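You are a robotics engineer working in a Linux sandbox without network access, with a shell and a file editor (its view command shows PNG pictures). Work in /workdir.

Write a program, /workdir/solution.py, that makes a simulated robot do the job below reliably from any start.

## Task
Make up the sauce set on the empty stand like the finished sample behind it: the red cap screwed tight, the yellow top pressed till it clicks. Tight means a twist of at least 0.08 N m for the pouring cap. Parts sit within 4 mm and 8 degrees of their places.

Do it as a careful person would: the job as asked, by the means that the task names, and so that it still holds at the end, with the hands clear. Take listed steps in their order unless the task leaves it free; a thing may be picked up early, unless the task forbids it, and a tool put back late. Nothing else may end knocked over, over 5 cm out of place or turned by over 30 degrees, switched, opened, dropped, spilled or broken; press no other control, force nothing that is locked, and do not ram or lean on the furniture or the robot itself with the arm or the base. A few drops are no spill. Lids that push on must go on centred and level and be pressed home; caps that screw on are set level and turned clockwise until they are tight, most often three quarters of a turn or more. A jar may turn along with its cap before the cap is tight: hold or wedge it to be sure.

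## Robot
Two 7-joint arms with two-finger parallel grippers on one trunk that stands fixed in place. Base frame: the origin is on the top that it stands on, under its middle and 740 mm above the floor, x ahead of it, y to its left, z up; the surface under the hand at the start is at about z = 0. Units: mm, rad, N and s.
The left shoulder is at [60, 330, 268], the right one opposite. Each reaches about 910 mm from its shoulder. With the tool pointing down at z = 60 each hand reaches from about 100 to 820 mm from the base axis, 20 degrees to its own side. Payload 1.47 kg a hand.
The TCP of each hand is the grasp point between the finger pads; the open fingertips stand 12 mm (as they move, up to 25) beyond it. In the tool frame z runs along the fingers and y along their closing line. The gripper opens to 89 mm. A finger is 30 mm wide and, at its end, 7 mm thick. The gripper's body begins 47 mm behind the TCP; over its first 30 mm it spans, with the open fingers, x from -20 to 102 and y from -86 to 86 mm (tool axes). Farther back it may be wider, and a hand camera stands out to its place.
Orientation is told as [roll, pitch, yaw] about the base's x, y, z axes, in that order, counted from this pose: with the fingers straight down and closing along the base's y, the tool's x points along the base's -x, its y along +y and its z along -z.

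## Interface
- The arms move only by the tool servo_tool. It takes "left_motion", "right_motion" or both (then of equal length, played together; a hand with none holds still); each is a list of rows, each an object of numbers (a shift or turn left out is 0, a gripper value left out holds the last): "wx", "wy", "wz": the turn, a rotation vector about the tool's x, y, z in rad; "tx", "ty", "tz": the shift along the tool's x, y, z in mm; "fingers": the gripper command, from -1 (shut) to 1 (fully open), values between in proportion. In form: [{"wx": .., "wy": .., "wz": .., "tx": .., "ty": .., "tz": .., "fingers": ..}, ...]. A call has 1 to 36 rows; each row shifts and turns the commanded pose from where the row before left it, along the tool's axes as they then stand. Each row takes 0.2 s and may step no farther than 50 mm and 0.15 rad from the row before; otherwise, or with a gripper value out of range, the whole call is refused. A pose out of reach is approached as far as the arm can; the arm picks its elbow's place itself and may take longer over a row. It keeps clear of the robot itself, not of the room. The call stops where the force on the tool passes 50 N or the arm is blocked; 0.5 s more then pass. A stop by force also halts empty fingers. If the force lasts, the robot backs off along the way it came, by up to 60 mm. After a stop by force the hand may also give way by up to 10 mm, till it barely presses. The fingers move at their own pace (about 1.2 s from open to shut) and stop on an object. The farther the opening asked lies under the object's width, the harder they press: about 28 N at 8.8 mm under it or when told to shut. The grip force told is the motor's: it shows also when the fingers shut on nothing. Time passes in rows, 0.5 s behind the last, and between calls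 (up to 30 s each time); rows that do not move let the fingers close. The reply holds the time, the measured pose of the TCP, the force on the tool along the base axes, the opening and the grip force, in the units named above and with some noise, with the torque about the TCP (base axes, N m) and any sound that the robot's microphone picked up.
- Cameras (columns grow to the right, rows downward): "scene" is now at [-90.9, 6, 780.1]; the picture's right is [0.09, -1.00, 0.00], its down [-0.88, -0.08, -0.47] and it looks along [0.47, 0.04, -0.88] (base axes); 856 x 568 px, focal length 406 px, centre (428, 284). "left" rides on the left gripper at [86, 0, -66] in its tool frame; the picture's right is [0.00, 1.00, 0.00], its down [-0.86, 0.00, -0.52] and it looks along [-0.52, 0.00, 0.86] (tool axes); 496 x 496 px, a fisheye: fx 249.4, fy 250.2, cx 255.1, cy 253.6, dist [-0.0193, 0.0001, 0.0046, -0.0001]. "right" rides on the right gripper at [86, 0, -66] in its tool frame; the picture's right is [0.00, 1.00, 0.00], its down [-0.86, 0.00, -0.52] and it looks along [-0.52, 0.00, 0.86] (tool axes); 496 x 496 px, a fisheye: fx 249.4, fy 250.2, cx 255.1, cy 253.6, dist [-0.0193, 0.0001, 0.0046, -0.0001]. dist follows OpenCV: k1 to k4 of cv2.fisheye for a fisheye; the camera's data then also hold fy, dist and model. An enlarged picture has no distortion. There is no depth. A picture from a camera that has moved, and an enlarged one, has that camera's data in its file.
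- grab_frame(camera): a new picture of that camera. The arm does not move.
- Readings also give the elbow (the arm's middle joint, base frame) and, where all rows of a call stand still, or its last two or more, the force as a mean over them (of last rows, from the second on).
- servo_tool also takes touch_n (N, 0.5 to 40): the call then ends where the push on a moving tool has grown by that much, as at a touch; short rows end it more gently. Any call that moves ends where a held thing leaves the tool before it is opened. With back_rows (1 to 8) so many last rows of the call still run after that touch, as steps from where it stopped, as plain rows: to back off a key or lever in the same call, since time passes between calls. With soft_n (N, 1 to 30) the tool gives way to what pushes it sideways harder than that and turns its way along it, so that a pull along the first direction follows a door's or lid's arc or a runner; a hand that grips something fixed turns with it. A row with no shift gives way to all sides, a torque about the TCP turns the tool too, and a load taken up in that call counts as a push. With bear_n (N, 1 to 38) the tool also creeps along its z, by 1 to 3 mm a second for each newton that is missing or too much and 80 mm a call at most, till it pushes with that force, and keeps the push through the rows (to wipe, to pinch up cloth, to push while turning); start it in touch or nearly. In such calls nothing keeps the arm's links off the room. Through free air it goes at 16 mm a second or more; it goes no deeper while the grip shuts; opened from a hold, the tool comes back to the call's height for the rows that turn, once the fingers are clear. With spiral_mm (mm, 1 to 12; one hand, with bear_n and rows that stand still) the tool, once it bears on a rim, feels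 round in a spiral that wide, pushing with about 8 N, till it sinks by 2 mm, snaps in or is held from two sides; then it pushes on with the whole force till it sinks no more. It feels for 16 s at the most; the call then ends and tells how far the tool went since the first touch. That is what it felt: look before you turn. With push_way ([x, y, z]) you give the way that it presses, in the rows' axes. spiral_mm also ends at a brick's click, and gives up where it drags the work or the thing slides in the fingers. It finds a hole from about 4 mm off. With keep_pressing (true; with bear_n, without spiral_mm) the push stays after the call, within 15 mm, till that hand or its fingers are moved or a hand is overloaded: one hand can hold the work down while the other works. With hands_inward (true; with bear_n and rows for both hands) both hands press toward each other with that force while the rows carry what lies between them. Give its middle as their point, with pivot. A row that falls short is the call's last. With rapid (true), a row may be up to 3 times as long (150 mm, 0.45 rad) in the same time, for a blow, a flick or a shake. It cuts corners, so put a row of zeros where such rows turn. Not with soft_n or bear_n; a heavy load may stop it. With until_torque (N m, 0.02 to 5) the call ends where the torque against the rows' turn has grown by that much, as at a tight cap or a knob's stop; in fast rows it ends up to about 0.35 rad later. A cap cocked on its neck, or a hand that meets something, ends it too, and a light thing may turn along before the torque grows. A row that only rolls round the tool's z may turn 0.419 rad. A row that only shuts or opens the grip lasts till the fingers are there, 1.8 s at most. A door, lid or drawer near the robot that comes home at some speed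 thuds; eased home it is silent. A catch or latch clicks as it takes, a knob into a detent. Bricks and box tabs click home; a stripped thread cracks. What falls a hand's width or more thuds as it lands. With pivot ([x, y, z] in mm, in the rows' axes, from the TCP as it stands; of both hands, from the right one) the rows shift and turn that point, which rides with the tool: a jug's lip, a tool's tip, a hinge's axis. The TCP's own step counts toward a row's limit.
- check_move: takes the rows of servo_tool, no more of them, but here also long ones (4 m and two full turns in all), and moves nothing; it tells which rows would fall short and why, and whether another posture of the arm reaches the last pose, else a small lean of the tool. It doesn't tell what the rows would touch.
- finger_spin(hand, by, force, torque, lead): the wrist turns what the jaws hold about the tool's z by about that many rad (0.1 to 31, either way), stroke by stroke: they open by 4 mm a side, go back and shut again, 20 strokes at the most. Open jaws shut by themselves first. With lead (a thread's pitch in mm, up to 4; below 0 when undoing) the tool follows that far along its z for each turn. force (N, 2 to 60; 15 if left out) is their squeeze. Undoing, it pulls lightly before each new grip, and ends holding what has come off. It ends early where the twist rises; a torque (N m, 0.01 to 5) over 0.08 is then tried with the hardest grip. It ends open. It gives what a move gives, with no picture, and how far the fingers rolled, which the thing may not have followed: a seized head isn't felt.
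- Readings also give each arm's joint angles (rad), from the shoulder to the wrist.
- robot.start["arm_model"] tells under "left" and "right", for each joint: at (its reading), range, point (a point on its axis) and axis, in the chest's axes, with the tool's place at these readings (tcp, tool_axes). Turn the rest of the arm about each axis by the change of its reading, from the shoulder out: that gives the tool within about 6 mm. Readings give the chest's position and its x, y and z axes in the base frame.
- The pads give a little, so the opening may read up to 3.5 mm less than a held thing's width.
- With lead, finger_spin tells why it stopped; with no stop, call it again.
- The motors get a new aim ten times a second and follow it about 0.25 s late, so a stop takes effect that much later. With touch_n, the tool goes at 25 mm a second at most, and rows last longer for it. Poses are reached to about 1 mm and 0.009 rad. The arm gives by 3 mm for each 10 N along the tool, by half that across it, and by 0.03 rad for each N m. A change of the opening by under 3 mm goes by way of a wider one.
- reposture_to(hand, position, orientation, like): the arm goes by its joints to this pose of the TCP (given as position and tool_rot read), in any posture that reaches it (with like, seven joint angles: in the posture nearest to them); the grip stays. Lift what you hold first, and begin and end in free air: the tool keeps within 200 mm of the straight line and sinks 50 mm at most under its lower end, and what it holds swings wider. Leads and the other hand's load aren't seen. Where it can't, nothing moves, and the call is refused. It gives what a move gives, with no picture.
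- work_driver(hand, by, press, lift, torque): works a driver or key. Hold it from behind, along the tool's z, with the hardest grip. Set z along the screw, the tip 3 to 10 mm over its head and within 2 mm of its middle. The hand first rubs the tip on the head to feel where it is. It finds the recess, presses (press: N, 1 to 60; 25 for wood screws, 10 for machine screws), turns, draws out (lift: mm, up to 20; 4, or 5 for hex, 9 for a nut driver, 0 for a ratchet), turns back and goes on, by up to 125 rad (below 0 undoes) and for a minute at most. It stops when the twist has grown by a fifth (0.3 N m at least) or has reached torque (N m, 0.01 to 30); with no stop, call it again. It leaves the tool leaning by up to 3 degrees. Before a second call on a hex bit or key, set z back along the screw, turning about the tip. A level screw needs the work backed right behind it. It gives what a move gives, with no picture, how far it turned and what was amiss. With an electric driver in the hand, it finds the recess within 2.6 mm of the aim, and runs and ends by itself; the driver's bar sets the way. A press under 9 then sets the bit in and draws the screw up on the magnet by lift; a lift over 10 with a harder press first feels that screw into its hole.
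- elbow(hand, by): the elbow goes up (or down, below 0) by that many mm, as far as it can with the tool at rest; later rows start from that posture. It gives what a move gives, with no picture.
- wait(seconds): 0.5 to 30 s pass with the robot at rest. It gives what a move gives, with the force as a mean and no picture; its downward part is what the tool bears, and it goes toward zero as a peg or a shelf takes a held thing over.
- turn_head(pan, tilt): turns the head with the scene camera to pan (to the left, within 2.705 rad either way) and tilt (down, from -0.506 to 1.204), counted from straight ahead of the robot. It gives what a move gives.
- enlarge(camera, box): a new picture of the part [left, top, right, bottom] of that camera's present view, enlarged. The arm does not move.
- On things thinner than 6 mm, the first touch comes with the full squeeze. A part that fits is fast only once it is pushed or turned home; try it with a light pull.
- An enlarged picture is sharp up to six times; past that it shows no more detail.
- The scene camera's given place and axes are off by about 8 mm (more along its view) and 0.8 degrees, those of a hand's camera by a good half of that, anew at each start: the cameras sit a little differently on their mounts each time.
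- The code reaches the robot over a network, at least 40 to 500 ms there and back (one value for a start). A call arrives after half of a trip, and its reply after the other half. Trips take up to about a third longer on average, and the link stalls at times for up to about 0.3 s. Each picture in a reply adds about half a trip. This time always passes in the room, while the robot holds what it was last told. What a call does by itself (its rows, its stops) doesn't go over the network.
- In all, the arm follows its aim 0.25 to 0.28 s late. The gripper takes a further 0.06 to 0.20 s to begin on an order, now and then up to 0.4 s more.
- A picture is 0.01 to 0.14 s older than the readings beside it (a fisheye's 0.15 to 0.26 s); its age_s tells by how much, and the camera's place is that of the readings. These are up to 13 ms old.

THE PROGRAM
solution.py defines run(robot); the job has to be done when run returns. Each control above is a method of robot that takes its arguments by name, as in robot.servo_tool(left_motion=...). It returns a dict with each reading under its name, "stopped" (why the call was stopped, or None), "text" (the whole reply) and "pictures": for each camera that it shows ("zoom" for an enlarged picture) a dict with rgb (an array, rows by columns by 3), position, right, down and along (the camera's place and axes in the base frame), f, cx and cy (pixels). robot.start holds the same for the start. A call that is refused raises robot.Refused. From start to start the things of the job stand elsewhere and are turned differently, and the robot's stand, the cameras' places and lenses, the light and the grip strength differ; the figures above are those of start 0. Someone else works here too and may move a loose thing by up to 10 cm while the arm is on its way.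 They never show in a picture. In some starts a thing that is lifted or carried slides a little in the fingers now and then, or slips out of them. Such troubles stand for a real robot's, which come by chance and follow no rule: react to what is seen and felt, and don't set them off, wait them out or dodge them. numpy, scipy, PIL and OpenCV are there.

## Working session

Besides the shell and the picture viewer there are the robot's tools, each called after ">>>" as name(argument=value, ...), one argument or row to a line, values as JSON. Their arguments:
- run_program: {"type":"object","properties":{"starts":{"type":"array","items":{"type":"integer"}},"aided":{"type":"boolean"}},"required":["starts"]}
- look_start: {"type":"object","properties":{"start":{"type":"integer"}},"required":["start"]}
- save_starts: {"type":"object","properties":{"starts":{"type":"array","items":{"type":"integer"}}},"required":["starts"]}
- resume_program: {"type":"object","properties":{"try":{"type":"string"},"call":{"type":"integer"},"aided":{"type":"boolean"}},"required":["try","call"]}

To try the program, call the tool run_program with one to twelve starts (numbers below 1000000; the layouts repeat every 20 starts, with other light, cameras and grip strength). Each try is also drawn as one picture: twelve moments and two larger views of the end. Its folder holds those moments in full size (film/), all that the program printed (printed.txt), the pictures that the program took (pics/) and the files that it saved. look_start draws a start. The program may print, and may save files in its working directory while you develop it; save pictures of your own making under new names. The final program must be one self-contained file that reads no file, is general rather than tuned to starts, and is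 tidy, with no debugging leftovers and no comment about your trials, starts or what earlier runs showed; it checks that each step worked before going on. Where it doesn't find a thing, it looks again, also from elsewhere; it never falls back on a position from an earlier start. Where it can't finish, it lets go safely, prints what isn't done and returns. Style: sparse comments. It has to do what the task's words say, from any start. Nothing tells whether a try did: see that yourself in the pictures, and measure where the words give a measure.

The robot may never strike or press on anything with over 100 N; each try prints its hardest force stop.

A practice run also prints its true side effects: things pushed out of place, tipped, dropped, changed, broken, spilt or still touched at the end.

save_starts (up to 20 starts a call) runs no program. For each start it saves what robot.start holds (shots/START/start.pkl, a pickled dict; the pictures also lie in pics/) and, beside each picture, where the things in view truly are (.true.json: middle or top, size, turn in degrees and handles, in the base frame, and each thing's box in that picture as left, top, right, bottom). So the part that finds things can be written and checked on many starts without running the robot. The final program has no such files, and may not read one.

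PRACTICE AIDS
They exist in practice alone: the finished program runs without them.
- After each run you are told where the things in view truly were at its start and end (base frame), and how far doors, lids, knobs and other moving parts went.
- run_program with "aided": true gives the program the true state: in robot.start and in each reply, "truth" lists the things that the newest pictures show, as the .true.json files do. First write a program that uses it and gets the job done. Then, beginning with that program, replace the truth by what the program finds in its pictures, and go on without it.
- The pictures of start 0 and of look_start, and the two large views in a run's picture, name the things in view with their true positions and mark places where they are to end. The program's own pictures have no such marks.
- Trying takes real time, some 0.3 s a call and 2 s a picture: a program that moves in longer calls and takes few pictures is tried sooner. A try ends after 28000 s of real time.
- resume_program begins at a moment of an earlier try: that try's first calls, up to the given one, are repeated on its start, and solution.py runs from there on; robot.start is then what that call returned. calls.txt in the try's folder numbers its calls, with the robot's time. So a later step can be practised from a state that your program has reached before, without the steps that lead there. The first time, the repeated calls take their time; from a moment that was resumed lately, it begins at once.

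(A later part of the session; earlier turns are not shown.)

```bash
cd /workdir; wc -l src/*.py; cat src/a_geometry.py
```

```text
  312 src/a_geometry.py
  327 src/b_vision.py
  269 src/c_robot.py
   75 src/d_table.py
  597 src/e_job.py
 1580 total
"""Make up the sauce set on the empty stand like the finished sample behind it.

Poses are 4 x 4 matrices in the base frame; a thing's origin is the middle of its foot.
"""
from functools import lru_cache
from operator import itemgetter

import cv2
import numpy as np
from numpy.linalg import inv, norm
from scipy.optimize import least_squares

rad = np.radians
first, second = itemgetter(0), itemgetter(1)


class Trouble(Exception):
    """A step did not work."""


# ---------------------------------------------------------------- geometry

def frame(position=(0, 0, 0), turn=(0, 0, 0)):
    pose = np.eye(4)
    pose[:3, :3] = cv2.Rodrigues(np.array(turn, float))[0]
    pose[:3, 3] = position
    return pose


def upright(position, yaw=0.0):
    return frame(position, (0, 0, yaw))


def raised(pose, height):
    return frame((0, 0, height)) @ pose


def at_height(pose, z):
    return raised(pose, z - pose[2, 3])


def apply(pose, points):
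    return points @ pose[:3, :3].T + pose[:3, 3]


def turn_of(pose):
    m = pose[:3, :3]
    axis = np.array([m[2, 1] - m[1, 2], m[0, 2] - m[2, 0], m[1, 0] - m[0, 1]]) / 2
    return axis * np.arctan2(norm(axis), (np.trace(m) - 1) / 2) / max(norm(axis), 1e-12)


def yaw_of(pose):
    return np.arctan2(-pose[0, 1], pose[1, 1])


def lean_of(pose):
    return np.arccos(np.clip(pose[2, 2], -1, 1))


def apart(a, b):
    return norm(a[:2, 3] - b[:2, 3])


def wrap(angle, period=2 * np.pi):
    return (angle + period / 2) % period - period / 2


def unit(v):
    return v / np.maximum(norm(v, axis=-1, keepdims=True), 1e-9)


def grid(*axes):
    return np.stack(np.meshgrid(*axes, indexing='ij'), -1).reshape(-1, len(axes))


def span(half, step):
    n = int(round(half / step))
    return np.arange(-n, n + 1) * step


def line(a, b, step=2.0):
    """Points and tangents, side by side in one array like all curves."""
    a, b = np.array(a, float), np.array(b, float)
    n = max(1, int(norm(b - a) / step))
    return np.hstack([a + np.outer((np.arange(n) + 0.5) / n, b - a), np.tile(unit(b - a), (n, 1))])


def ring(radius, centre, count=None):
    count = count or max(12, int(3 * radius))
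    a = np.arange(count) * 2 * np.pi / count
    c, s, o = np.cos(a), np.sin(a), np.zeros(count)
    return np.hstack([np.array(centre) + radius * np.stack([c, s, o], 1), np.stack([-s, c, o], 1)])


def loop(corners, step=2.0):
    return np.vstack([line(a, b, step) for a, b in zip(corners, np.roll(corners, -1, 0))])


def rectangle(x0, x1, y0, y1):
    return np.array([(x0, y0), (x1, y0), (x1, y1), (x0, y1)], float)


def level(polygon, z):
    return np.column_stack([polygon, np.full(len(polygon), float(z))])


class Prism:
    """A convex, anticlockwise polygon drawn out from z0 to z1."""

    def __init__(self, polygon, z0, z1, pose=np.eye(4), step=4.0):
        low, high = apply(pose, level(polygon, z0)), apply(pose, level(polygon, z1))
        axis = pose[:3, 2]
        self.normals = np.vstack([unit(np.cross(np.roll(low, -1, 0) - low, axis)), axis, -axis])
        self.offsets = (self.normals * np.vstack([low, high[0], low[0]])).sum(1)
        self.edges = np.vstack([loop(low, step), loop(high, step)] + [line(a, b, step) for a, b in zip(low, high)])
        self.points = np.vstack([low, high, self.edges[:, :3]])

    def distance(self, points):
        return (points @ self.normals.T - self.offsets).max(-1)

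    def outline(self, eye):
        return self.edges


def box(x0, x1, y0, y1, z0, z1, **options):
    return Prism(rectangle(x0, x1, y0, y1), z0, z1, **options)


class Round:
    """A solid of revolution: (radius, z, colour of the face that follows), from the foot up."""

    def __init__(self, *nodes):
        self.nodes = np.array([(0, nodes[0][1])] + [n[:2] for n in nodes] + [(0, nodes[-1][1])], float)
        self.colours = [None] + [n[2] for n in nodes]
        self.steps = np.diff(self.nodes, axis=0)
        self.normals = unit(self.steps[:, ::-1] * [1, -1])
        self.points = np.vstack([ring(r, (0, 0, z), 16)[:, :3] for r, z in self.nodes[1:-1]])

    def distance(self, points):
        rel = np.stack([norm(points[..., :2], axis=-1), points[..., 2]], -1)[..., None, :] - self.nodes[:-1]
        along = np.clip((rel * self.steps).sum(-1) / (self.steps ** 2).sum(-1), 0, 1)
        gap = norm(rel - along[..., None] * self.steps, axis=-1).min(-1)
        beside = (rel[..., 1] >= 0) != (rel[..., 1] >= self.steps[:, 1])
        crossings = beside & ((rel * self.normals).sum(-1) * self.steps[:, 1] < 0)
        return np.where(crossings.sum(-1) % 2, -gap, gap)

    def face_normals(self, face, circle):
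        return np.column_stack([circle[:, [4, 3]] * [1, -1] * self.normals[face, 0],
                                np.full(len(circle), self.normals[face, 1])])

    def outline(self, eye):
        curves = []
        for i in range(1, len(self.nodes) - 1):
            (r, z), (r1, z1), (out, up) = self.nodes[i], self.nodes[i + 1], self.normals[i]
            circle = ring(r, (0, 0, z))
            before, after = ((self.face_normals(f, circle) * (eye - circle[:, :3])).sum(1) > 0 for f in (i - 1, i))
            curves.append(circle[before | after if self.colours[i - 1] != self.colours[i] else before != after])
            cosine = (r - up / out * (eye[2] - z)) / max(norm(eye[:2]), 1) if out > 0.1 else 1
            if abs(cosine) < 1:
                for a in np.arctan2(eye[1], eye[0]) + np.arccos(cosine) * np.array([1, -1]):
                    way = np.array([np.cos(a), np.sin(a)])
                    curves.append(line((*r * way, z), (*r1 * way, z1)))
        return np.vstack(curves)

    def patches(self):
        for i, colour in enumerate(self.colours):
            if colour in COLOURS:
                for share in (0.3, 0.7) if norm(self.steps[i]) > 8 else (0.5,):
                    r, z = self.nodes[i] + share * self.steps[i]
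                    circle = ring(r, (0, 0, z), 10)
                    yield colour, np.hstack([circle[:, :3], self.face_normals(i, circle)])


class Shape:
    """Solids with their visible edges, further curves, solids without clear edges, and coloured patches."""

    def __init__(self, *solids, curves=(), blurred=(), patches=None, border=None):
        self.solids, self.curves, self.blurred = solids, list(curves), tuple(blurred)
        self.points = np.vstack([s.points for s in solids + self.blurred])
        self.radius, self.height = norm(self.points[:, :2], axis=1).max(), self.points[:, 2].max()
        self.round, self.middle = isinstance(solids[0], Round), np.array([0, 0, self.height / 2])
        self.patches, self.border = patches or {}, border
        if self.round:
            for colour, patch in solids[0].patches():
                self.patches[colour] = np.vstack([self.patches.get(colour, patch[:0]), patch])
            self.border = ring(self.radius + 7 + self.height / 6, self.middle, 16)[:, :3]

    def distance(self, points):
        return np.min([s.distance(points) for s in self.solids + self.blurred], 0)

    def outline(self, eye):
        return np.vstack([s.outline(eye) for s in self.solids] + self.curves)


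def distances(points, bodies, within=40.0):
    """Signed distance from each point to the nearest (shape, pose); more than `within` counts as that."""
    result = np.full(points.shape[:-1], float(within))
    for shape, pose in bodies:
        local = apply(inv(pose), points)
        near = ((local > shape.points.min(0) - within) & (local < shape.points.max(0) + within)).all(-1)
        if near.any():
            result[near] = np.minimum(result[near], shape.distance(local[near]))
    return result


def points_of(bodies):
    return np.vstack([apply(pose, shape.points) for shape, pose in bodies])


def clearance(bodies, obstacles):
    return min(distances(points_of(bodies), obstacles).min(), distances(points_of(obstacles), bodies).min())


def lowest(bodies):
    return points_of(bodies)[:, 2].min()


def headroom(bodies, obstacles, margin=12):
    """How far the bodies must go up to pass over the table and the obstacles."""
    points, needs = points_of(bodies), [margin - lowest(bodies)]
    for shape, pose in obstacles:
        inward = inv(upright(pose[:3, 3], yaw_of(pose)))
        extent, local = apply(inward @ pose, shape.points), apply(inward, points)
        over = ((local > extent.min(0) - margin) & (local < extent.max(0) + margin))[:, :2].all(1)
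        needs.append(extent[:, 2].max() + margin - local[over, 2].min(initial=np.inf))
    return max(needs)


def facing_up(polygon, z):
    return np.hstack([level(polygon, z), np.tile([0, 0, 1], (len(polygon), 1))])


# ---------------------------------------------------------------- the things

# Mean and spread of (log brightness, log red/green, log blue/green) against the table's colour.
COLOURS = {
    'table': ((0.0, 0.0, 0.01), (0.25, 0.05, 0.06)),
    'red': ((-0.65, 0.9, 0.13), (0.45, 0.3, 0.2)),
    'yellow': ((-0.05, -0.05, -0.6), (0.45, 0.12, 0.35)),
    'green': ((-0.85, -0.42, -0.18), (0.35, 0.2, 0.15)),
    'chili': ((-0.4, 0.5, 0.05), (0.25, 0.1, 0.08)),
    'blue': ((-0.3, -0.4, 0.65), (0.4, 0.18, 0.18)),
    'slate': ((-0.65, -0.14, 0.33), (0.3, 0.12, 0.18)),
    'mustard': ((-0.25, -0.02, -0.5), (0.3, 0.08, 0.45)),
    'white': ((0.2, -0.1, 0.22), (0.3, 0.07, 0.1)),
    'sauce': ((-1.0, 0.1, 0.28), (0.55, 0.18, 0.13)),
    'ochre': ((-0.75, 0.1, -0.33), (0.3, 0.07, 0.12)),
    'picks': ((-0.7, -0.03, 0.04), (0.3, 0.07, 0.12)),
    'walnut': ((-0.85, 0.08, 0.28), (0.6, 0.17, 0.11)),
}

# What a part mostly looks like, whichever way it lies.
TINTS = {'tin': ('green',), 'bottle': ('white', 'blue'), 'pot': ('blue', 'slate'), 'picks': ('ochre', 'mustard'),
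         'lid': ('blue', 'slate'), 'cap': ('red',), 'top': ('yellow',), 'sign': ()}

# Where each part belongs on the stand.
HOMES = {
    'tin': upright((-24, -16, 10), np.pi / 2),
    'bottle': frame((-92, -16, 10)),
    'pot': frame((40, -16, 10)),
    'picks': frame((100, -16, 10)),
    'lid': frame((40, -16, 49)),
    'cap': frame((-92, -16, 84)),
    'top': frame((-24, -16, 62)),
    'sign': frame((0, 34, 10)),
}


def tablet(z):
    corners = np.array([(-23, 0), (23, 0), (23, 104), (0, 116), (-23, 104)], float)
    return Prism(corners, -3, 3, frame((0, 0, z), (np.pi / 2, 0, 0)), 2.0)


def fence(x, y, z):
    return loop(level(rectangle(-x, x, -y, y), z), x / 4)[:, :3]


SHAPES = {
    'bottle': Shape(Round((23, 0, 'foot'), (24, 1.5, 'foot'), (24, 30, 'slate'), (24, 42, 'stripes'),
                          (24, 53.1, 'white'), (24, 57, 'white'), (23, 63, 'white'), (21, 69, 'white'),
                          (17, 73.5, 'white'), (12.4, 74.2, 'neck'), (12.4, 86.4, 'neck'), (9.4, 87.2, 'sauce'))),
    'cap': Shape(Round((17.2, 0, 'red'), (17.2, 16.8, 'red'), (16, 18.2, 'red'), (7, 18.8, 'red'), (2.8, 34, 'red')),
                 curves=[ring(17.2, (0, 0, 16.8)), ring(7, (0, 0, 18.8)), ring(1.75, (0, 0, 34))]),
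    'tin': Shape(Round((17.3, 0, 'green'), (18, 1, 'green'), (18, 52, 'shoulder'), (14.6, 52.2, 'neck'),
                       (14.8, 60.3, 'rim'), (13.1, 60.8, 'chili'))),
    'top': Shape(Round((15.4, 11.5, 'inside'), (15.4, 0, 'rim'), (18.5, 0, 'yellow'), (18.5, 12.7, 'yellow'),
                       (17.6, 14, 'yellow')), curves=[ring(17.6, (0, 0, 14))]),
    'pot': Shape(Round((19.1, 0, 'slate'), (20, 1, 'slate'), (20, 46, 'blue'), (17, 46, 'inside'),
                       (16, 34.5, 'mustard'))),
    'lid': Shape(Round((15.5, 0, 'plug'), (15.5, 7, 'plug'), (20.5, 7, 'rim'), (20.5, 10.1, 'blue'), (6.6, 14.5, 'blue'),
                       (7.3, 22.5, 'blue'), (5.7, 27.2, 'blue')),
                 curves=[ring(6.6, (0, 0, 14.5), 30), ring(5.7, (0, 0, 27.2), 40)]),
    'picks': Shape(Round((13.8, 0, 'ochre'), (14, 47.4, 'rim')), blurred=[Round((10, 47, None), (10, 65, None))],
                   patches={'picks': facing_up(ring(4, (0, 0, 0), 6)[:, :2], 58)}),
    'sign': Shape(tablet(0)),
    'holder': Shape(box(-35, 35, -30, 30, 0, 8), box(-35, 35, -18, -4, 8, 24), box(-35, 35, 4, 18, 8, 24)),
    'stand': Shape(box(-128, 128, -50, 50, 0, 30, step=5.0),
                   curves=[ring(radius + 1, (*HOMES[name][:2, 3], 30))
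                           for name, radius in (('bottle', 24), ('tin', 18), ('pot', 20), ('picks', 14))]
                   + [loop(level(rectangle(-24, 24, 30, 38), 30))],
                   patches={'walnut': facing_up(grid(span(116, 29), span(38, 19)), 26)}, border=fence(148, 70, 15)),
    'card': Shape(box(-85, 85, -28, 28, 0, 70, step=10.0)),
}
SHAPES['signpost'] = Shape(*SHAPES['holder'].solids, tablet(8), border=fence(48, 43, 8),
                           patches={'walnut': facing_up(grid(span(26, 13), span(22, 11)), 10)})
SHAPES['sample'] = Shape(
    *SHAPES['stand'].solids, border=SHAPES['stand'].border,
    blurred=[box(*np.stack([SHAPES[name].points.min(0) - 2, SHAPES[name].points.max(0) + 2], 1).ravel(),
                 pose=home, step=12.0) for name, home in HOMES.items()],
    patches={'walnut': facing_up(grid(span(116, 29), [-50]), 15),
             **{colour: facing_up(HOMES[name][:2, 3] + ring(8, (0, 0, 0), 6)[:, :2], HOMES[name][2, 3] + 14)
                for name, colour in (('cap', 'red'), ('top', 'yellow'), ('lid', 'blue'))}})
```

```bash
cd /workdir; cat src/b_vision.py
```

```text
# ---------------------------------------------------------------- vision

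STRIDES = np.cumsum(np.minimum(0.8 * 1.25 ** np.arange(50), 4 + np.arange(50) / 6))


class Camera:
    """The camera of a picture; `fix` is the correction of its mount."""

    def __init__(self, picture, fix=np.eye(4)):
        self.picture, self.fisheye = picture, picture.get('model') == 'fisheye'
        self.size = np.array(picture['rgb'].shape[1::-1])
        u, _, vt = np.linalg.svd(np.column_stack([picture[k] for k in ('right', 'down', 'along')]))
        self.given = frame(picture['position'])
        self.given[:3, :3] = u @ vt
        self.mount(fix)

    def mount(self, fix):
        pose = self.given @ fix
        self.eye, self.inward = pose[:3, 3], inv(pose)

    def project(self, points):
        lens, local = self.picture, apply(self.inward, points)
        if self.fisheye:
            off = np.maximum(norm(local[..., :2], axis=-1), 1e-9)
            angle = np.arctan2(off, local[..., 2])
            scale = angle * np.polyval([*lens['dist'][::-1], 1], angle ** 2) / off
        else:
            scale = 1 / np.maximum(local[..., 2], 1)
        focal = np.array([lens['f'], lens.get('fy', lens['f'])])
        return local[..., :2] * scale[..., None] * focal + [lens['cx'] - 0.5, lens['cy'] - 0.5]

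    def shows(self, pixels):
        inside = ((pixels > 3) & (pixels < self.size - 4)).all(-1)
        if self.fisheye:
            inside &= norm(pixels - [self.picture['cx'], self.picture['cy']], axis=-1) < 1.02 * self.picture['f']
        return inside

    def scale(self, pose):
        """Pixels for a millimetre at that place."""
        return self.picture['f'] / norm(pose[:3, 3] - self.eye)

    def box(self, points):
        """The part of the picture that holds the points, in the picture's proportions."""
        pixels = self.project(points)
        low, high = pixels.min(0), pixels.max(0)
        half = np.clip(((high - low) / self.size).max(), 0.1, 1) * self.size / 2
        middle = np.clip((low + high) / 2, half, self.size - half)
        return [int(round(v)) for v in np.r_[middle - half, middle + half]]


class View(Camera):
    """A picture to measure in; `blockers` are parts of the robot that may be in the way."""

    def __init__(self, picture, fix=np.eye(4), blockers=()):
        super().__init__(picture, fix)
        self.blockers, self.cache = list(blockers), {}
        self.rgb = picture['rgb'].astype(np.float32)
        self.lab = cv2.GaussianBlur(cv2.cvtColor(self.rgb / 255, cv2.COLOR_RGB2Lab), (0, 0), 0.7)

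    @staticmethod
    def sample(image, pixels):
        flat = pixels.reshape(-1, 2).astype(np.float32)
        padded = np.pad(flat, ((0, -len(flat) % 512), (0, 0))).reshape(-1, 512, 2)
        values = cv2.remap(image, padded, None, cv2.INTER_LINEAR, borderMode=cv2.BORDER_REPLICATE)
        return values.reshape(-1, *image.shape[2:])[:len(flat)].reshape(pixels.shape[:-1] + image.shape[2:])

    def tones(self):
        """Log brightness and two log colour ratios of each pixel, against the table's."""
        if 'tones' not in self.cache:
            r, g, b = cv2.split(np.log(cv2.GaussianBlur(self.rgb, (0, 0), 0.7) + 10))
            tones = cv2.merge([(r + g + b) / 3, r - g, b - g])
            pixels = self.project(level(grid(np.arange(100, 520, 12), span(460, 12)), 0))
            table = self.sample(tones, pixels[self.shows(pixels)])
            wooden = table[:, 2] < np.percentile(table[:, 2], 60)
            self.cache['tones'] = tones - np.median(table[wooden], 0)
        return self.cache['tones']

    def likeness(self, colour):
        if colour not in self.cache:
            mean, spread = np.array(COLOURS[colour], np.float32)
            self.cache[colour] = 1 / (1 + (((self.tones() - mean) / spread) ** 2).sum(-1) ** 2 / 25)
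            if colour != 'table':
                self.cache[colour] *= 1 - self.likeness('table')
        return self.cache[colour]

    def grain(self, blur):
        """The direction of the edges near each pixel as a doubled angle, of length 1 at a clear edge."""
        blur = round(max(1.0, blur) * 2) / 2
        if blur not in self.cache:
            fine = max(0.6, blur / 2.5)
            smooth = cv2.GaussianBlur(self.lab, (0, 0), fine)
            gx, gy = (cv2.Sobel(smooth, cv2.CV_32F, *d, scale=fine / 8) for d in ((1, 0), (0, 1)))
            xx, yy, xy = (cv2.GaussianBlur(p.sum(-1), (0, 0), blur * 0.7) for p in (gx * gx, gy * gy, gx * gy))
            self.cache[blur] = cv2.merge([xx - yy, 2 * xy]) / (xx + yy + 0.6)[..., None]
        return self.cache[blur]

    def depths(self, points, bodies, steps):
        """How close the lines of sight to the points come to the bodies, probed at `steps` from the points."""
        sight = self.eye - points
        probes = points[:, None] + unit(sight)[:, None] * steps[..., None]
        between = (steps > 0) & (steps < norm(sight, axis=1)[:, None] - 20)
        return np.where(between, distances(probes, bodies, 5), 5).min(1)

    def in_sight(self, points, others, margin=-0.5):
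        near_lens = norm(self.eye - points, axis=1)[:, None] - np.arange(25, 150, 3)
        return (self.shows(self.project(points)) & (self.depths(points, others, STRIDES) > margin)
                & (self.depths(points, self.blockers, near_lens) > 1))

    def exposure(self, shape, pose, others):
        """The share of a thing that nothing else hides."""
        points = shape.points[::len(shape.points) // 40 + 1] * [0.8, 0.8, 0.85] + [0, 0, 5]
        return self.in_sight(apply(pose, points), others, 4).mean()

    def visible(self, shape, pose, others=()):
        """The edges of a thing that this camera can see, in the thing's frame."""
        curve = shape.outline(apply(inv(pose), self.eye))
        points = apply(pose, curve[:, :3])
        free = self.depths(points, [(shape, pose)], STRIDES) > -0.15
        return curve[free][self.in_sight(points[free], others)]

    def across(self, pose, curve, shifts=0):
        """Pixels of a curve and its normals in the picture."""
        pixels = self.project(apply(pose, curve[:, :3]) + shifts)
        tangent = unit(self.project(apply(pose, curve[:, :3] + 0.1 * curve[:, 3:]) + shifts) - pixels)
        return pixels, tangent[..., ::-1] * [-1, 1]

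    def edges(self, pose, curve, reach):
        """For each point of a curve the edge found across it within `reach` mm: pixel, normal, weight."""
        pixels, normals = self.across(pose, curve)
        reach = max(1.5, reach * self.scale(pose))
        offsets = np.arange(-int(reach) - 3, int(reach) + 4)
        probes = pixels[:, None] + offsets[:, None] * normals[:, None]
        side = normals[:, None, ::-1] * [1, -1]
        profile = np.mean([self.sample(self.lab, probes + s * side) for s in (-1.2, 0, 1.2)], 0)
        slope = norm(profile[:, 2:] - profile[:, :-2], axis=2) / 2
        left, mid, right = slope[:, :-2], slope[:, 1:-1], slope[:, 2:]
        places = offsets[2:-2] + 0.5 * (left - right) / np.minimum(left - 2 * mid + right, -1e-6)
        merit = np.sqrt(mid) * ((mid >= left) & (mid > right)) * np.exp(-np.minimum(places / reach, 9) ** 2)
        best = np.arange(len(curve)), merit.argmax(1)
        weight = (merit[best] > 0) * np.clip((mid[best] - 0.4) / 1.5, 0, 1)
        return pixels + np.clip(places[best], -reach - 2, reach + 2)[:, None] * normals, normals, weight

    def agreement(self, pose, curve, blur, shifts=np.zeros((1, 3))):
        """How well the picture's edges run along a curve, for each shift of it."""
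        if len(curve) < 12:
            return np.zeros(len(shifts))
        pixels, n = self.across(pose, curve, shifts[:, None])
        doubled = np.stack([n[..., 0] ** 2 - n[..., 1] ** 2, 2 * n[..., 0] * n[..., 1]], -1)
        return (self.sample(self.grain(blur * self.scale(pose)), pixels) * doubled).sum(-1).mean(-1)

    def tinted(self, tints, points):
        """The share of the points, along the last axis but one, that show one of the colours."""
        pixels = self.project(points)
        return (np.max([self.sample(self.likeness(tint), pixels) for tint in tints], 0) * self.shows(pixels)).mean(-1)

    def colouring(self, shape, pose, shifts=np.zeros((1, 3))):
        """How well the colours suit a thing, for each shift of it."""
        sight = unit(self.eye - pose[:3, 3] - shifts)
        border = self.project(apply(pose, shape.border) + shifts[:, None])
        scores = []
        for colour, patch in shape.patches.items():
            pixels = self.project(apply(pose, patch[:, :3]) + shifts[:, None])
            facing = np.maximum(sight @ (patch[:, 3:] @ pose[:3, :3].T).T, 0) + 1e-3
            within = (self.sample(self.likeness(colour), pixels) * self.shows(pixels) * facing).sum(1) / facing.sum(1)
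            scores.append(within * (1 - self.sample(self.likeness(colour), border).mean(1)))
        return np.prod(np.array(scores) + 0.02, 0) ** (1 / len(scores))


def snap(view, shape, pose, reach, spins=(0,), others=(), plane=None, step=2.0):
    """The best fit to the edges on a grid of shifts and turns around a pose, level or in the x and y of `plane`."""
    plane = frame(pose[:3, 3]) if plane is None else plane
    shifts = grid(span(reach, step), span(reach, step)) @ plane[:3, :2].T
    best = -1, pose
    for spin in spins:
        turned = plane @ upright((0, 0, 0), spin) @ inv(plane) @ pose
        scores = view.agreement(turned, view.visible(shape, turned, others), step * 0.7, shifts)
        if scores.max() > best[0]:
            best = scores.max(), frame(shifts[scores.argmax()]) @ turned
    return best[1]


def misfits(view, pose, curve, found):
    pixels, normals, weight = found
    error = ((view.project(apply(pose, curve[:, :3])) - pixels) * normals).sum(1)
    return weight * error / max(0.5, 0.15 * view.scale(pose))


def refine(views, shape, pose, slack, others=(), basis=None, reaches=(3, 1.5, 0.8)):
    """Fit a pose to the edges in the views. `slack` is how far it may shift and turn along the axes of `basis`."""
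    slack = np.array(slack, float)
    free = slack > 0
    basis = frame(pose[:3, 3]) if basis is None else basis
    start = inv(basis) @ pose

    def moved(x):
        twist = np.zeros(6)
        twist[free] = x * slack[free]
        return basis @ frame(twist[:3], twist[3:]) @ start

    def residuals(x, sights):
        now = moved(x)
        return np.concatenate([misfits(view, now, *sight) for view, sight in zip(views, sights)] + [x / 2] * 16)

    x = np.zeros(free.sum())
    for reach in reaches:
        curves = [view.visible(shape, moved(x), others) for view in views]
        if min(map(len, curves)) < 12:
            return pose, 0.0
        sights = [(curve, view.edges(moved(x), curve, reach)) for view, curve in zip(views, curves)]
        x = least_squares(residuals, x, loss='cauchy', f_scale=max(1.0, reach), xtol=1e-3, args=(sights,)).x
    supports = [max(0, view.agreement(moved(x), curve, 0.4)[0]) for view, curve in zip(views, curves)]
    return moved(x), np.prod(supports) ** (1 / len(views))


def fit_standing(view, shape, pose, reach=12, others=(), sweep=0.12):
    pose = snap(view, shape, pose, reach, (0,) if shape.round else span(sweep, 4 / shape.radius), others)
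    return refine([view], shape, pose, (9, 9, 0, 0, 0, 0 if shape.round else 0.1), others)


def judge(view, shape, pose, others, sweep=0.12):
    """Fit a thing that stands near a pose; the merit tells how well edges and colours bear it out."""
    pose, support = fit_standing(view, shape, pose, 14, others, sweep)
    return max(support, 0) * np.sqrt(view.colouring(shape, pose)[0]), pose


def candidates(view, shape, places, others, count=3):
    """Likely poses of a thing standing at one of `places`, as (merit, pose)."""
    places, oblong = places[view.shows(view.project(places))], shape.radius > 99
    yaws = np.arange(36 if oblong else 1) * rad(10)
    scores = np.array([view.colouring(shape, upright((0, 0, 0), yaw), places) for yaw in yaws])
    found = []
    for _ in range(8 * count):
        if len(found) >= count or scores.max(initial=0) < 0.15:
            break
        k, i = np.unravel_index(scores.argmax(), scores.shape)
        scores[:, norm(places - places[i], axis=1) < shape.radius] = 0
        if view.exposure(shape, upright(places[i], yaws[k]), others) > 0.6:
            found.append(max((judge(view, shape, upright(places[i], yaws[k] + flip), others, 0.12 if oblong else 1.6)
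                              for flip in ((0, np.pi) if oblong else (0,))), key=first))
    return [(merit, pose) for merit, pose in found if view.exposure(shape, pose, others) > 0.7]


def attitudes(shape):
    """The ways in which a thing may have come to lie, with its middle at the origin."""
    if shape.round:
        ways = [((0, lean, 0), max(1, round(24 * np.sin(lean)))) for lean in rad(np.arange(0, 181, 15))]
    else:
        ways = [(turn, 48) for turn in ((np.pi / 2, 0, 0), (0, np.pi / 2, 0), (0, 0, 0))]
    return [upright((0, 0, 0), 2 * np.pi * k / count) @ frame(turn=turn) @ frame(-shape.middle)
            for turn, count in ways for k in range(count)]


def hunt(views, shape, tints, places, step, others):
    """Fits of a thing that lies in any way with its middle at one of `places`, as (merit, pose), the best first."""
    places = places[(distances(places, others, 10) > 2) & (sum(v.shows(v.project(places)) for v in views) > 1)]
    if tints:
        ball = places[:, None] + 8 * np.vstack([np.eye(3), -np.eye(3)])
        places = places[np.argsort(-sum(np.log(view.tinted(tints, ball) + 0.1) for view in views))[:800]]
    starts, fits = [], []
    for attitude in attitudes(shape):
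        floors = places[:, 2] + lowest([(shape, attitude)])
        free = places[(floors > -0.6 * step) & (floors < (np.inf if tints else 8 + step / 2))]
        if len(free):
            near = free[0] if tints else free.mean(0)
            pose = frame(near) @ attitude
            curves = [view.visible(shape, pose) for view in views]
            scores = sum(view.agreement(pose, curve[::len(curve) // 50 + 1], 0.6 * step, free - near)
                         for view, curve in zip(views, curves))
            starts.append((scores.max(), frame(free[scores.argmax()]) @ attitude))
    for _, start in sorted(starts, key=first, reverse=True)[:24]:
        clear = [view for view in views if view.exposure(shape, start, others) > 0.5]
        if len(clear) > 1:
            pose, merit = refine(clear, shape, start, (9, 9, 9, 0.3, 0.3, 0.3), others,
                                 frame(apply(start, shape.middle)), (step, step / 2, 1.5, 0.8))
            core = apply(pose, 0.6 * (shape.points[::5] - shape.middle) + shape.middle)
            merit *= np.mean([view.tinted(tints, core) for view in clear]) ** 0.5 if tints else 1
            length = sum(len(view.visible(shape, pose, others)) for view in clear)
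            fits.append((merit * length ** 0.4, merit, pose))
    return [fit[1:] for fit in sorted(fits, key=first, reverse=True)]


def fit_mount(views, shape, pose):
    """Solve for a camera's mount and the pose of a thing that it saw from several places."""
    def place(x):
        for view in views:
            view.mount(frame(x[:3], x[3:6] / 300))
        return frame((x[6], x[7], 0)) @ pose @ upright((0, 0, 0), x[8] / 100)

    def residuals(x, sights):
        now = place(x)
        return np.concatenate([misfits(view, now, *sight) for view, sight in zip(views, sights)] + [x[:6] / 3])

    x = np.zeros(9)
    guesses = [fit_standing(view, shape, pose, 24)[0] for view in views]
    guesses = [refine([view], shape, guess, (9, 9, 9, 0, 0, 0.1))[0] for view, guess in zip(views, guesses)]
    for softness in (8, 3, 1.5, 1):
        curves = [view.visible(shape, guess) for view, guess in zip(views, guesses)]
        sights = [(curve, view.edges(guess, curve, softness ** 0.5)) for view, guess, curve in zip(views, guesses, curves)]
        x = least_squares(residuals, x, loss='cauchy', f_scale=softness, xtol=1e-4, args=(sights,)).x
        guesses = [place(x)] * len(views)
    support = min(view.agreement(guesses[0], curve, 0.4)[0] for view, curve in zip(views, curves))
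    return frame(x[:3], x[3:6] / 300), guesses[0], support


# The ink of the two lines on the tin's label by their height, every three degrees; the back is the same.
LABEL = {41.6: '037766731985554035335307977772694447910', 30.4: '000277677408833441881675456429877750000'}


def face_label(view, pose, others):
    """The tin's pose, turned to where its label is, or None if that can't be read."""
    eye = apply(inv(pose), view.eye)
    angles, turns = np.arctan2(eye[1], eye[0]) + rad(span(56, 1)), rad(span(89, 1))
    around = 18.1 * np.column_stack([np.cos(angles), np.sin(angles)])
    seen, expected = [], []
    for z, ink in LABEL.items():
        clear = view.in_sight(apply(pose, level(around, z - 3)), others)
        rgb = view.sample(view.rgb, view.project(apply(pose, np.array([level(around[clear], z + d)
                                                                       for d in span(4, 0.5)])))) + 10
        seen.append(np.log(rgb[..., 0] / rgb[..., 1]).mean(0))
        expected.append(np.interp(wrap(angles[clear] - turns[:, None], np.pi), rad(span(57, 3)), list(map(int, ink))))
    seen, expected = np.concatenate(seen), np.hstack(expected)
    if len(seen) < 100:
        return None
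    match = unit(expected - expected.mean(1, keepdims=True)) @ unit(seen - seen.mean())
    return pose @ upright((0, 0, 0), turns[match.argmax()]) if match.max() > 0.55 else None
```

```bash
cd /workdir; cat src/c_robot.py src/d_table.py
```

```text
# ---------------------------------------------------------------- the robot

DOWN = frame(turn=(0, np.pi, 0))
HIGH = 250


def tool(position, heading, tilt=0.0):
    """A tool pose: the hand camera lies towards `heading`; `tilt` swings the fingertips that way."""
    return upright(position, heading + np.pi) @ frame(turn=(0, tilt, 0)) @ DOWN


def heading_of(pose):
    return wrap(yaw_of(pose) + np.pi)


def tip_length(opening):
    """How far the fingertips stand beyond the TCP; they swing on 55 mm links."""
    return np.sqrt(55 ** 2 - (opening / 2 - 9) ** 2) - 30


def fingertips_at(point, heading, tilt, opening):
    return tool(point, heading, tilt) @ frame((0, 0, -tip_length(opening)))


@lru_cache
def gripper(opening):
    """The hand as boxes in the tool frame."""
    y, z = opening / 2, tip_length(opening)
    finger = [(15, y, y + 7.5, z - 40, z), (8, y + 5, y + 12, z - 50, z - 5), (14, y, y + 21, z - 54, z - 38),
              (8, y + 15, y + 35, z - 70, z - 48), (8, 45, min(y + 49, 87), z - 100, z - 58)]
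    camera = frame((90, 0, -82), (0, -0.543, 0))
    return Shape(*[box(-x, x, *sorted((side * y0, side * y1)), z0, z1, step=9.0)
                   for x, y0, y1, z0, z1 in finger for side in (1, -1)],
                 box(-25, 32, -52, 52, -90, -47, step=12.0), box(-38, 38, -53, 53, -180, -90, step=15.0),
                 box(-57, -30, -22, 22, -122, -80, step=12.0), box(-50, 50, -50, 50, -300, -180, step=20.0),
                 box(-14, 14, -15, 15, -14, 14, pose=camera, step=9.0),
                 box(-70, -14, -7, 7, -12, 4, pose=camera, step=12.0))


MAST = Shape(Round((52, 0, None), (52, 42, None), (40, 42, None), (40, 90, None), (22, 90, None), (22, 800, None)),
             box(-90, 70, -25, 25, 85, 104))
PEDESTAL = Shape(Round((64, 0, None), (64, 15, None), (52, 15, None), (52, 150, None), (57, 150, None),
                       (57, 400, None)))


def rows_needed(path, step):
    pieces = [inv(path(share)) @ path(share + 0.1) for share in np.arange(10) / 10]
    return int(10 * max(max(norm(m[:3, 3]) / step, norm(turn_of(m)) / 0.135) for m in pieces)) + 1


class Rig:
    """The link to the robot and its newest readings."""

    def __init__(self, robot):
        self.robot, self.now, self.sounds = robot, robot.start, ''

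    def call(self, control, **arguments):
        try:
            reply = getattr(self.robot, control)(**arguments)
        except self.robot.Refused as refusal:
            raise Trouble(f'{control} was refused: {refusal}') from None
        if 'left_position' in reply:
            self.now = reply
        self.sounds += str(reply.get('heard', ''))
        return reply


class Arm:
    def __init__(self, rig, side):
        self.rig, self.side, self.outward = rig, side, 1 if side == 'left' else -1
        start = rig.robot.start
        model, chest = start['arm_model'][side], np.array(start['chest position'])
        self.zero, self.limits = np.array(model['at']), np.array(model['range'])
        self.pivots, self.axes = np.array(model['point']) + chest, unit(np.array(model['axis']))
        self.home = frame(np.array(model['tcp']) + chest)
        self.home[:3, :3] = np.array(model['tool_axes']).T
        self.base = self.pivots[0] * [1, 1, 0]
        self.lens, self.lens_held = Camera(start['pictures'][side]), self.pose
        self.fix, self.calibrated, self.parked, self.width = np.eye(4), False, False, 0

    def reading(self, name):
        return np.array(self.rig.now[f'{self.side}_{name}'], float)

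    @property
    def pose(self):
        roll, pitch, yaw = self.reading('tool_rot')
        return upright(self.reading('position'), yaw) @ frame(turn=(0, pitch, 0)) @ frame(turn=(roll, 0, 0)) @ DOWN

    @property
    def opening(self):
        return float(self.reading('opening'))

    def hand(self):
        return gripper(round(self.opening)), self.pose

    def bearing(self, pose):
        return np.arctan2(pose[1, 3] - self.base[1], pose[0, 3] - self.base[0])

    def forward(self, joints):
        chain, pivots, axes = np.eye(4), [], []
        for pivot, axis, angle in zip(self.pivots, self.axes, joints - self.zero):
            pivots.append(apply(chain, pivot))
            axes.append(chain[:3, :3] @ axis)
            step = frame(turn=axis * angle)
            step[:3, 3] = pivot - step[:3, :3] @ pivot
            chain = chain @ step
        return chain @ self.home, np.array(pivots), np.array(axes)

    def posture(self, pose):
        """Joint angles for a pose with the elbow up and the wrist unflipped, or None."""
        bearing, sign = self.bearing(pose @ frame((0, 0, -245))), np.sign(self.axes[0, 2])
        plain = np.array([sign * bearing, -0.3, 0, 2.2, 0, 1.2, -sign * wrap(heading_of(pose) - bearing)])
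        joints, ease = plain.copy(), np.array([1, 1, 0.4, 1, 0.5, 1, 1])
        for _ in range(40):
            now, pivots, axes = self.forward(joints)
            error = np.r_[(pose[:3, 3] - now[:3, 3]) / 300, turn_of(pose @ inv(now))]
            if abs(error).max() < 2e-3:
                return joints
            jacobian = np.vstack([np.cross(axes, now[:3, 3] - pivots).T / 300, axes.T]) * ease
            step = ease * (jacobian.T @ np.linalg.solve(jacobian @ jacobian.T + 2e-3 * np.eye(6), error))
            joints += step * min(1, 0.4 / abs(step).max())
        return None

    def spine(self, joints):
        """Points along the middle of the arm's links."""
        pivots = self.forward(joints)[1]
        return np.vstack([line(pivots[a], pivots[b], 20)[:, :3] for a, b in ((1, 3), (3, 4), (4, 6))])

    def strain(self, pose):
        """How awkward a pose is for the arm; infinite if it is out of reach."""
        joints = self.posture(pose)
        if joints is None:
            return np.inf
        margins = np.minimum(joints - self.limits[:, 0], self.limits[:, 1] - joints) * [1, 3, 1, 3, 1, 1, 1]
        margins[3] += 0.2
        wrist = apply(pose, np.array([0, 0, -150]))[:2]
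        from_base, from_other = norm(wrist - self.base[:2]), norm(wrist - self.base[:2] * [1, -1])
        from_mast = norm(self.spine(joints)[:, :2], axis=1).min()
        if margins.min() < 0.25 or from_base < 110 or from_mast < 90:
            return np.inf
        return (3 * max(0, 0.9 - margins.min()) + max(0, 175 - from_base) / 3 + max(0, 290 - from_other) / 8
                + max(0, 150 - from_mast) / 12 + 0.5 * abs(joints[[2, 4]]).sum()
                + max(0, -self.outward * pose[1, 3]) / 60)

    def over(self, pose, height=HIGH, room=200):
        """A pose at that height over another, but clear of the arm's own shoulder."""
        out = pose[:2, 3] - self.base[:2]
        return frame((*unit(out) * max(0, room - norm(out)), height - pose[2, 3])) @ pose

    def jump(self, pose, opening=89, splits=2):
        """Go by the joints to a pose in free air; this also undoes any drift of the elbow."""
        joints, m = self.posture(pose), pose @ DOWN
        if joints is None:
            raise Trouble('a pose is out of reach')
        angles = [np.arctan2(m[2, 1], m[2, 2]), -np.arcsin(m[2, 0]), np.arctan2(m[1, 0], m[0, 0])]
        self.parked = False
        try:
            reply = self.rig.call('reposture_to', hand=self.side, position=pose[:3, 3].tolist(),
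                                  orientation=[float(a) for a in angles], like=joints.tolist())
        except Trouble:
            if not splits:
                raise
            log('split jump', self.side, self.pose[:3, 3], pose[:3, 3])
            for share in (0.5, 1):
                self.jump(self.path(pose, around=True)(share), opening, splits - 1)
            return
        if reply['stopped'] or norm(self.pose[:3, 3] - pose[:3, 3]) > 15:
            raise Trouble(f'the {self.side} arm did not arrive: {reply["stopped"]}')
        if abs(self.opening - opening) > 2:
            self.fingers(opening)

    def park(self):
        if not self.parked:
            self.rise()
            way = self.outward * 0.9
            self.jump(tool(self.base + [380 * np.cos(way), 380 * np.sin(way), 290], way))
            self.parked = True

    def rows(self, poses):
        steps = [inv(a) @ b for a, b in zip([self.pose] + poses, poses)]
        keys = 'tx', 'ty', 'tz', 'wx', 'wy', 'wz'
        return [dict(zip(keys, np.r_[step[:3, 3], turn_of(step)].tolist())) for step in steps]

    def servo(self, rows, **options):
        """Play rows. Only a call that is told to feel for something may stop early."""
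        self.parked = False
        for i in range(0, len(rows), 36):
            reply = self.rig.call('servo_tool', **{f'{self.side}_motion': rows[i:i + 36]}, **options)
            if any('out of reach' in key for key in reply):
                raise Trouble(f'the {self.side} arm fell short')
            if reply['stopped']:
                if not options:
                    raise Trouble(reply['stopped'])
                break
        return reply

    def can_follow(self, poses):
        reply = self.rig.call('check_move', **{f'{self.side}_motion': self.rows(poses)})
        return not any('fall short' in key for key in reply)

    def path(self, target, around=False, start=None):
        """Poses from here to the target by a share from 0 to 1: straight, or around the arm's base."""
        start = self.pose if start is None else start
        if around:
            bearings = [self.bearing(pose) for pose in (start, target)]
            headings = [b + wrap(heading_of(pose) - b) for b, pose in zip(bearings, (start, target))]
            reaches = [norm(pose[:2, 3] - self.base[:2]) for pose in (start, target)]
        else:
            headings = heading_of(start) + np.array([0, wrap(heading_of(target) - heading_of(start))])
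        leans = [upright((0, 0, 0), -h) @ frame(-pose[:3, 3]) @ pose for h, pose in zip(headings, (start, target))]
        swing = turn_of(inv(leans[0]) @ leans[1])

        def at(share):
            mix = [1 - share, share]
            position = np.dot(mix, [start[:3, 3], target[:3, 3]])
            if around:
                bearing = np.dot(mix, bearings)
                position[:2] = self.base[:2] + np.dot(mix, reaches) * np.array([np.cos(bearing), np.sin(bearing)])
            return upright(position, np.dot(mix, headings)) @ leans[0] @ frame(turn=swing * share)
        return at

    def move(self, target, around=False, step=36, **options):
        at = self.path(target, around)
        count = rows_needed(at, step)
        weights = [1] * count if options or count == 1 else [0.4] + [1] * count + [0.5, 0.15]
        rows = self.rows([at(s) for s in np.cumsum(weights) / sum(weights)])
        return self.servo(rows if options else rows + [{}], **options)

    def feel(self, target, force=4.0, step=5):
        """Move until a touch; tells whether there was one."""
        return bool(self.move(target, step=step, touch_n=force)['stopped'])

    def settle(self, target, point=np.zeros(3), within=0.45):
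        """Move until a point that rides with the tool is where the target puts it."""
        for _ in range(6):
            if norm((apply(target, point) - apply(self.pose, point)) * [1, 1, 0.4]) < within:
                break
            self.move(target)

    def rise(self):
        """Go up into free air, away from the arm's own shoulder."""
        for height in (150, HIGH):
            pose = self.pose
            if pose[2, 3] < height - 15:
                ways = [at_height(pose, height)] * (height < HIGH) + [self.over(pose, height, room) for room in (200, 330)]
                self.move(next((way for way in ways if self.can_follow([way])), ways[0]))

    def fingers(self, opening):
        self.servo([{'fingers': float(np.clip(opening / 44.5 - 1, -1, 1))}])

    def grip(self, width):
        self.width = width
        self.fingers(width - 12)
        return self.gripping()

    def gripping(self):
        return -4.5 < self.opening - self.width < 3 and self.reading('grip_force') > 8

    def look(self, centre=None, radius=None):
        """A picture of the hand's camera, enlarged if a ball to look at is given."""
        if centre is None:
            picture = self.rig.call('grab_frame', camera=self.side)['pictures'][self.side]
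        else:
            self.lens.mount(inv(self.lens.given) @ self.pose @ inv(self.lens_held) @ self.lens.given @ self.fix)
            ball = centre + radius * np.vstack([self.lens.inward[:2, :3], -self.lens.inward[:2, :3]])
            picture = self.rig.call('enlarge', camera=self.side, box=self.lens.box(ball))['pictures']['zoom']
        return View(picture, self.fix, [self.hand()])


# ---------------------------------------------------------------- what is on the table

# The merit that a find must have; tall things come first, since they hide low ones.
TRUST = {'stand': 0.45, 'sample': 0.4, 'holder': 0.3, 'bottle': 0.36, 'tin': 0.45, 'pot': 0.45, 'picks': 0.42,
         'lid': 0.5, 'cap': 0.48, 'top': 0.5}
UNDER = {'lid': 'pot', 'cap': 'bottle', 'top': 'tin'}


class Table:
    """Where the things are. A rider keeps its place on the thing that carries it."""

    def __init__(self, arms):
        self.poses, self.in_hand = {}, None
        self.riders = {'sign': ('holder', frame((0, 0, 8))), 'card': ('sample', frame((250, 0, 0)))}
        self.fixtures = [(MAST, np.eye(4))] + [(PEDESTAL, frame(arm.base)) for arm in arms]

    def pose(self, name):
        if name not in self.riders:
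            return self.poses.get(name)
        carrier, offset = self.riders[name]
        return self.poses[carrier] @ offset if carrier in self.poses else None

    def put(self, name, pose, carrier=None):
        self.forget(name)
        if carrier:
            self.riders[name] = carrier, inv(self.poses[carrier]) @ pose
        else:
            self.poses[name] = pose

    def forget(self, name):
        self.poses.pop(name, None)
        self.riders.pop(name, None)

    def carrier(self, name):
        return self.riders.get(name, (None,))[0]

    def load(self, carrier):
        return [name for name in self.riders if self.carrier(name) == carrier]

    def bodies(self, *without):
        return self.fixtures + [(SHAPES[name], self.pose(name)) for name in SHAPES
                                if name not in without and self.pose(name) is not None]

    def home(self, name):
        if name in UNDER and UNDER[name] in self.load('stand'):
            return self.pose(UNDER[name]) @ inv(HOMES[UNDER[name]]) @ HOMES[name]
        return self.poses['stand'] @ HOMES[name]

    def loose(self):
        return [name for name in TRUST if name not in self.riders and name != self.in_hand
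                and (name != 'holder' or self.load(name))]

    def missing(self):
        return [name for name in self.loose() if name not in self.poses]

    def review(self, view, names=None, farthest=540):
        """Bring the loose things up to date with a wide picture."""
        for name in names or self.loose():
            shape, known = SHAPES['signpost' if name == 'holder' else name], self.poses.get(name)
            others, found = self.bodies(name, *self.load(name)), []
            if known is not None:
                if view.exposure(shape, known, others) < 0.8 or norm(known[:3, 3] - view.eye) > farthest:
                    continue
                found = [judge(view, shape, known, self.bodies(name) if name == 'stand' else others)]
            if not found or found[0][0] < TRUST[name]:
                step = 5 if shape.round else 10
                places = level(grid(np.arange(30, 640, step), span(520, step)), 0)
                found += candidates(view, shape, places[norm(places - view.eye, axis=1) < farthest], others)
            merit, pose = max(found, key=first, default=(0, None))
            if merit > TRUST[name]:
                self.poses[name] = pose
            elif known is not None and found[0][0] < 0.6 * TRUST[name]:
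                self.forget(name)
```

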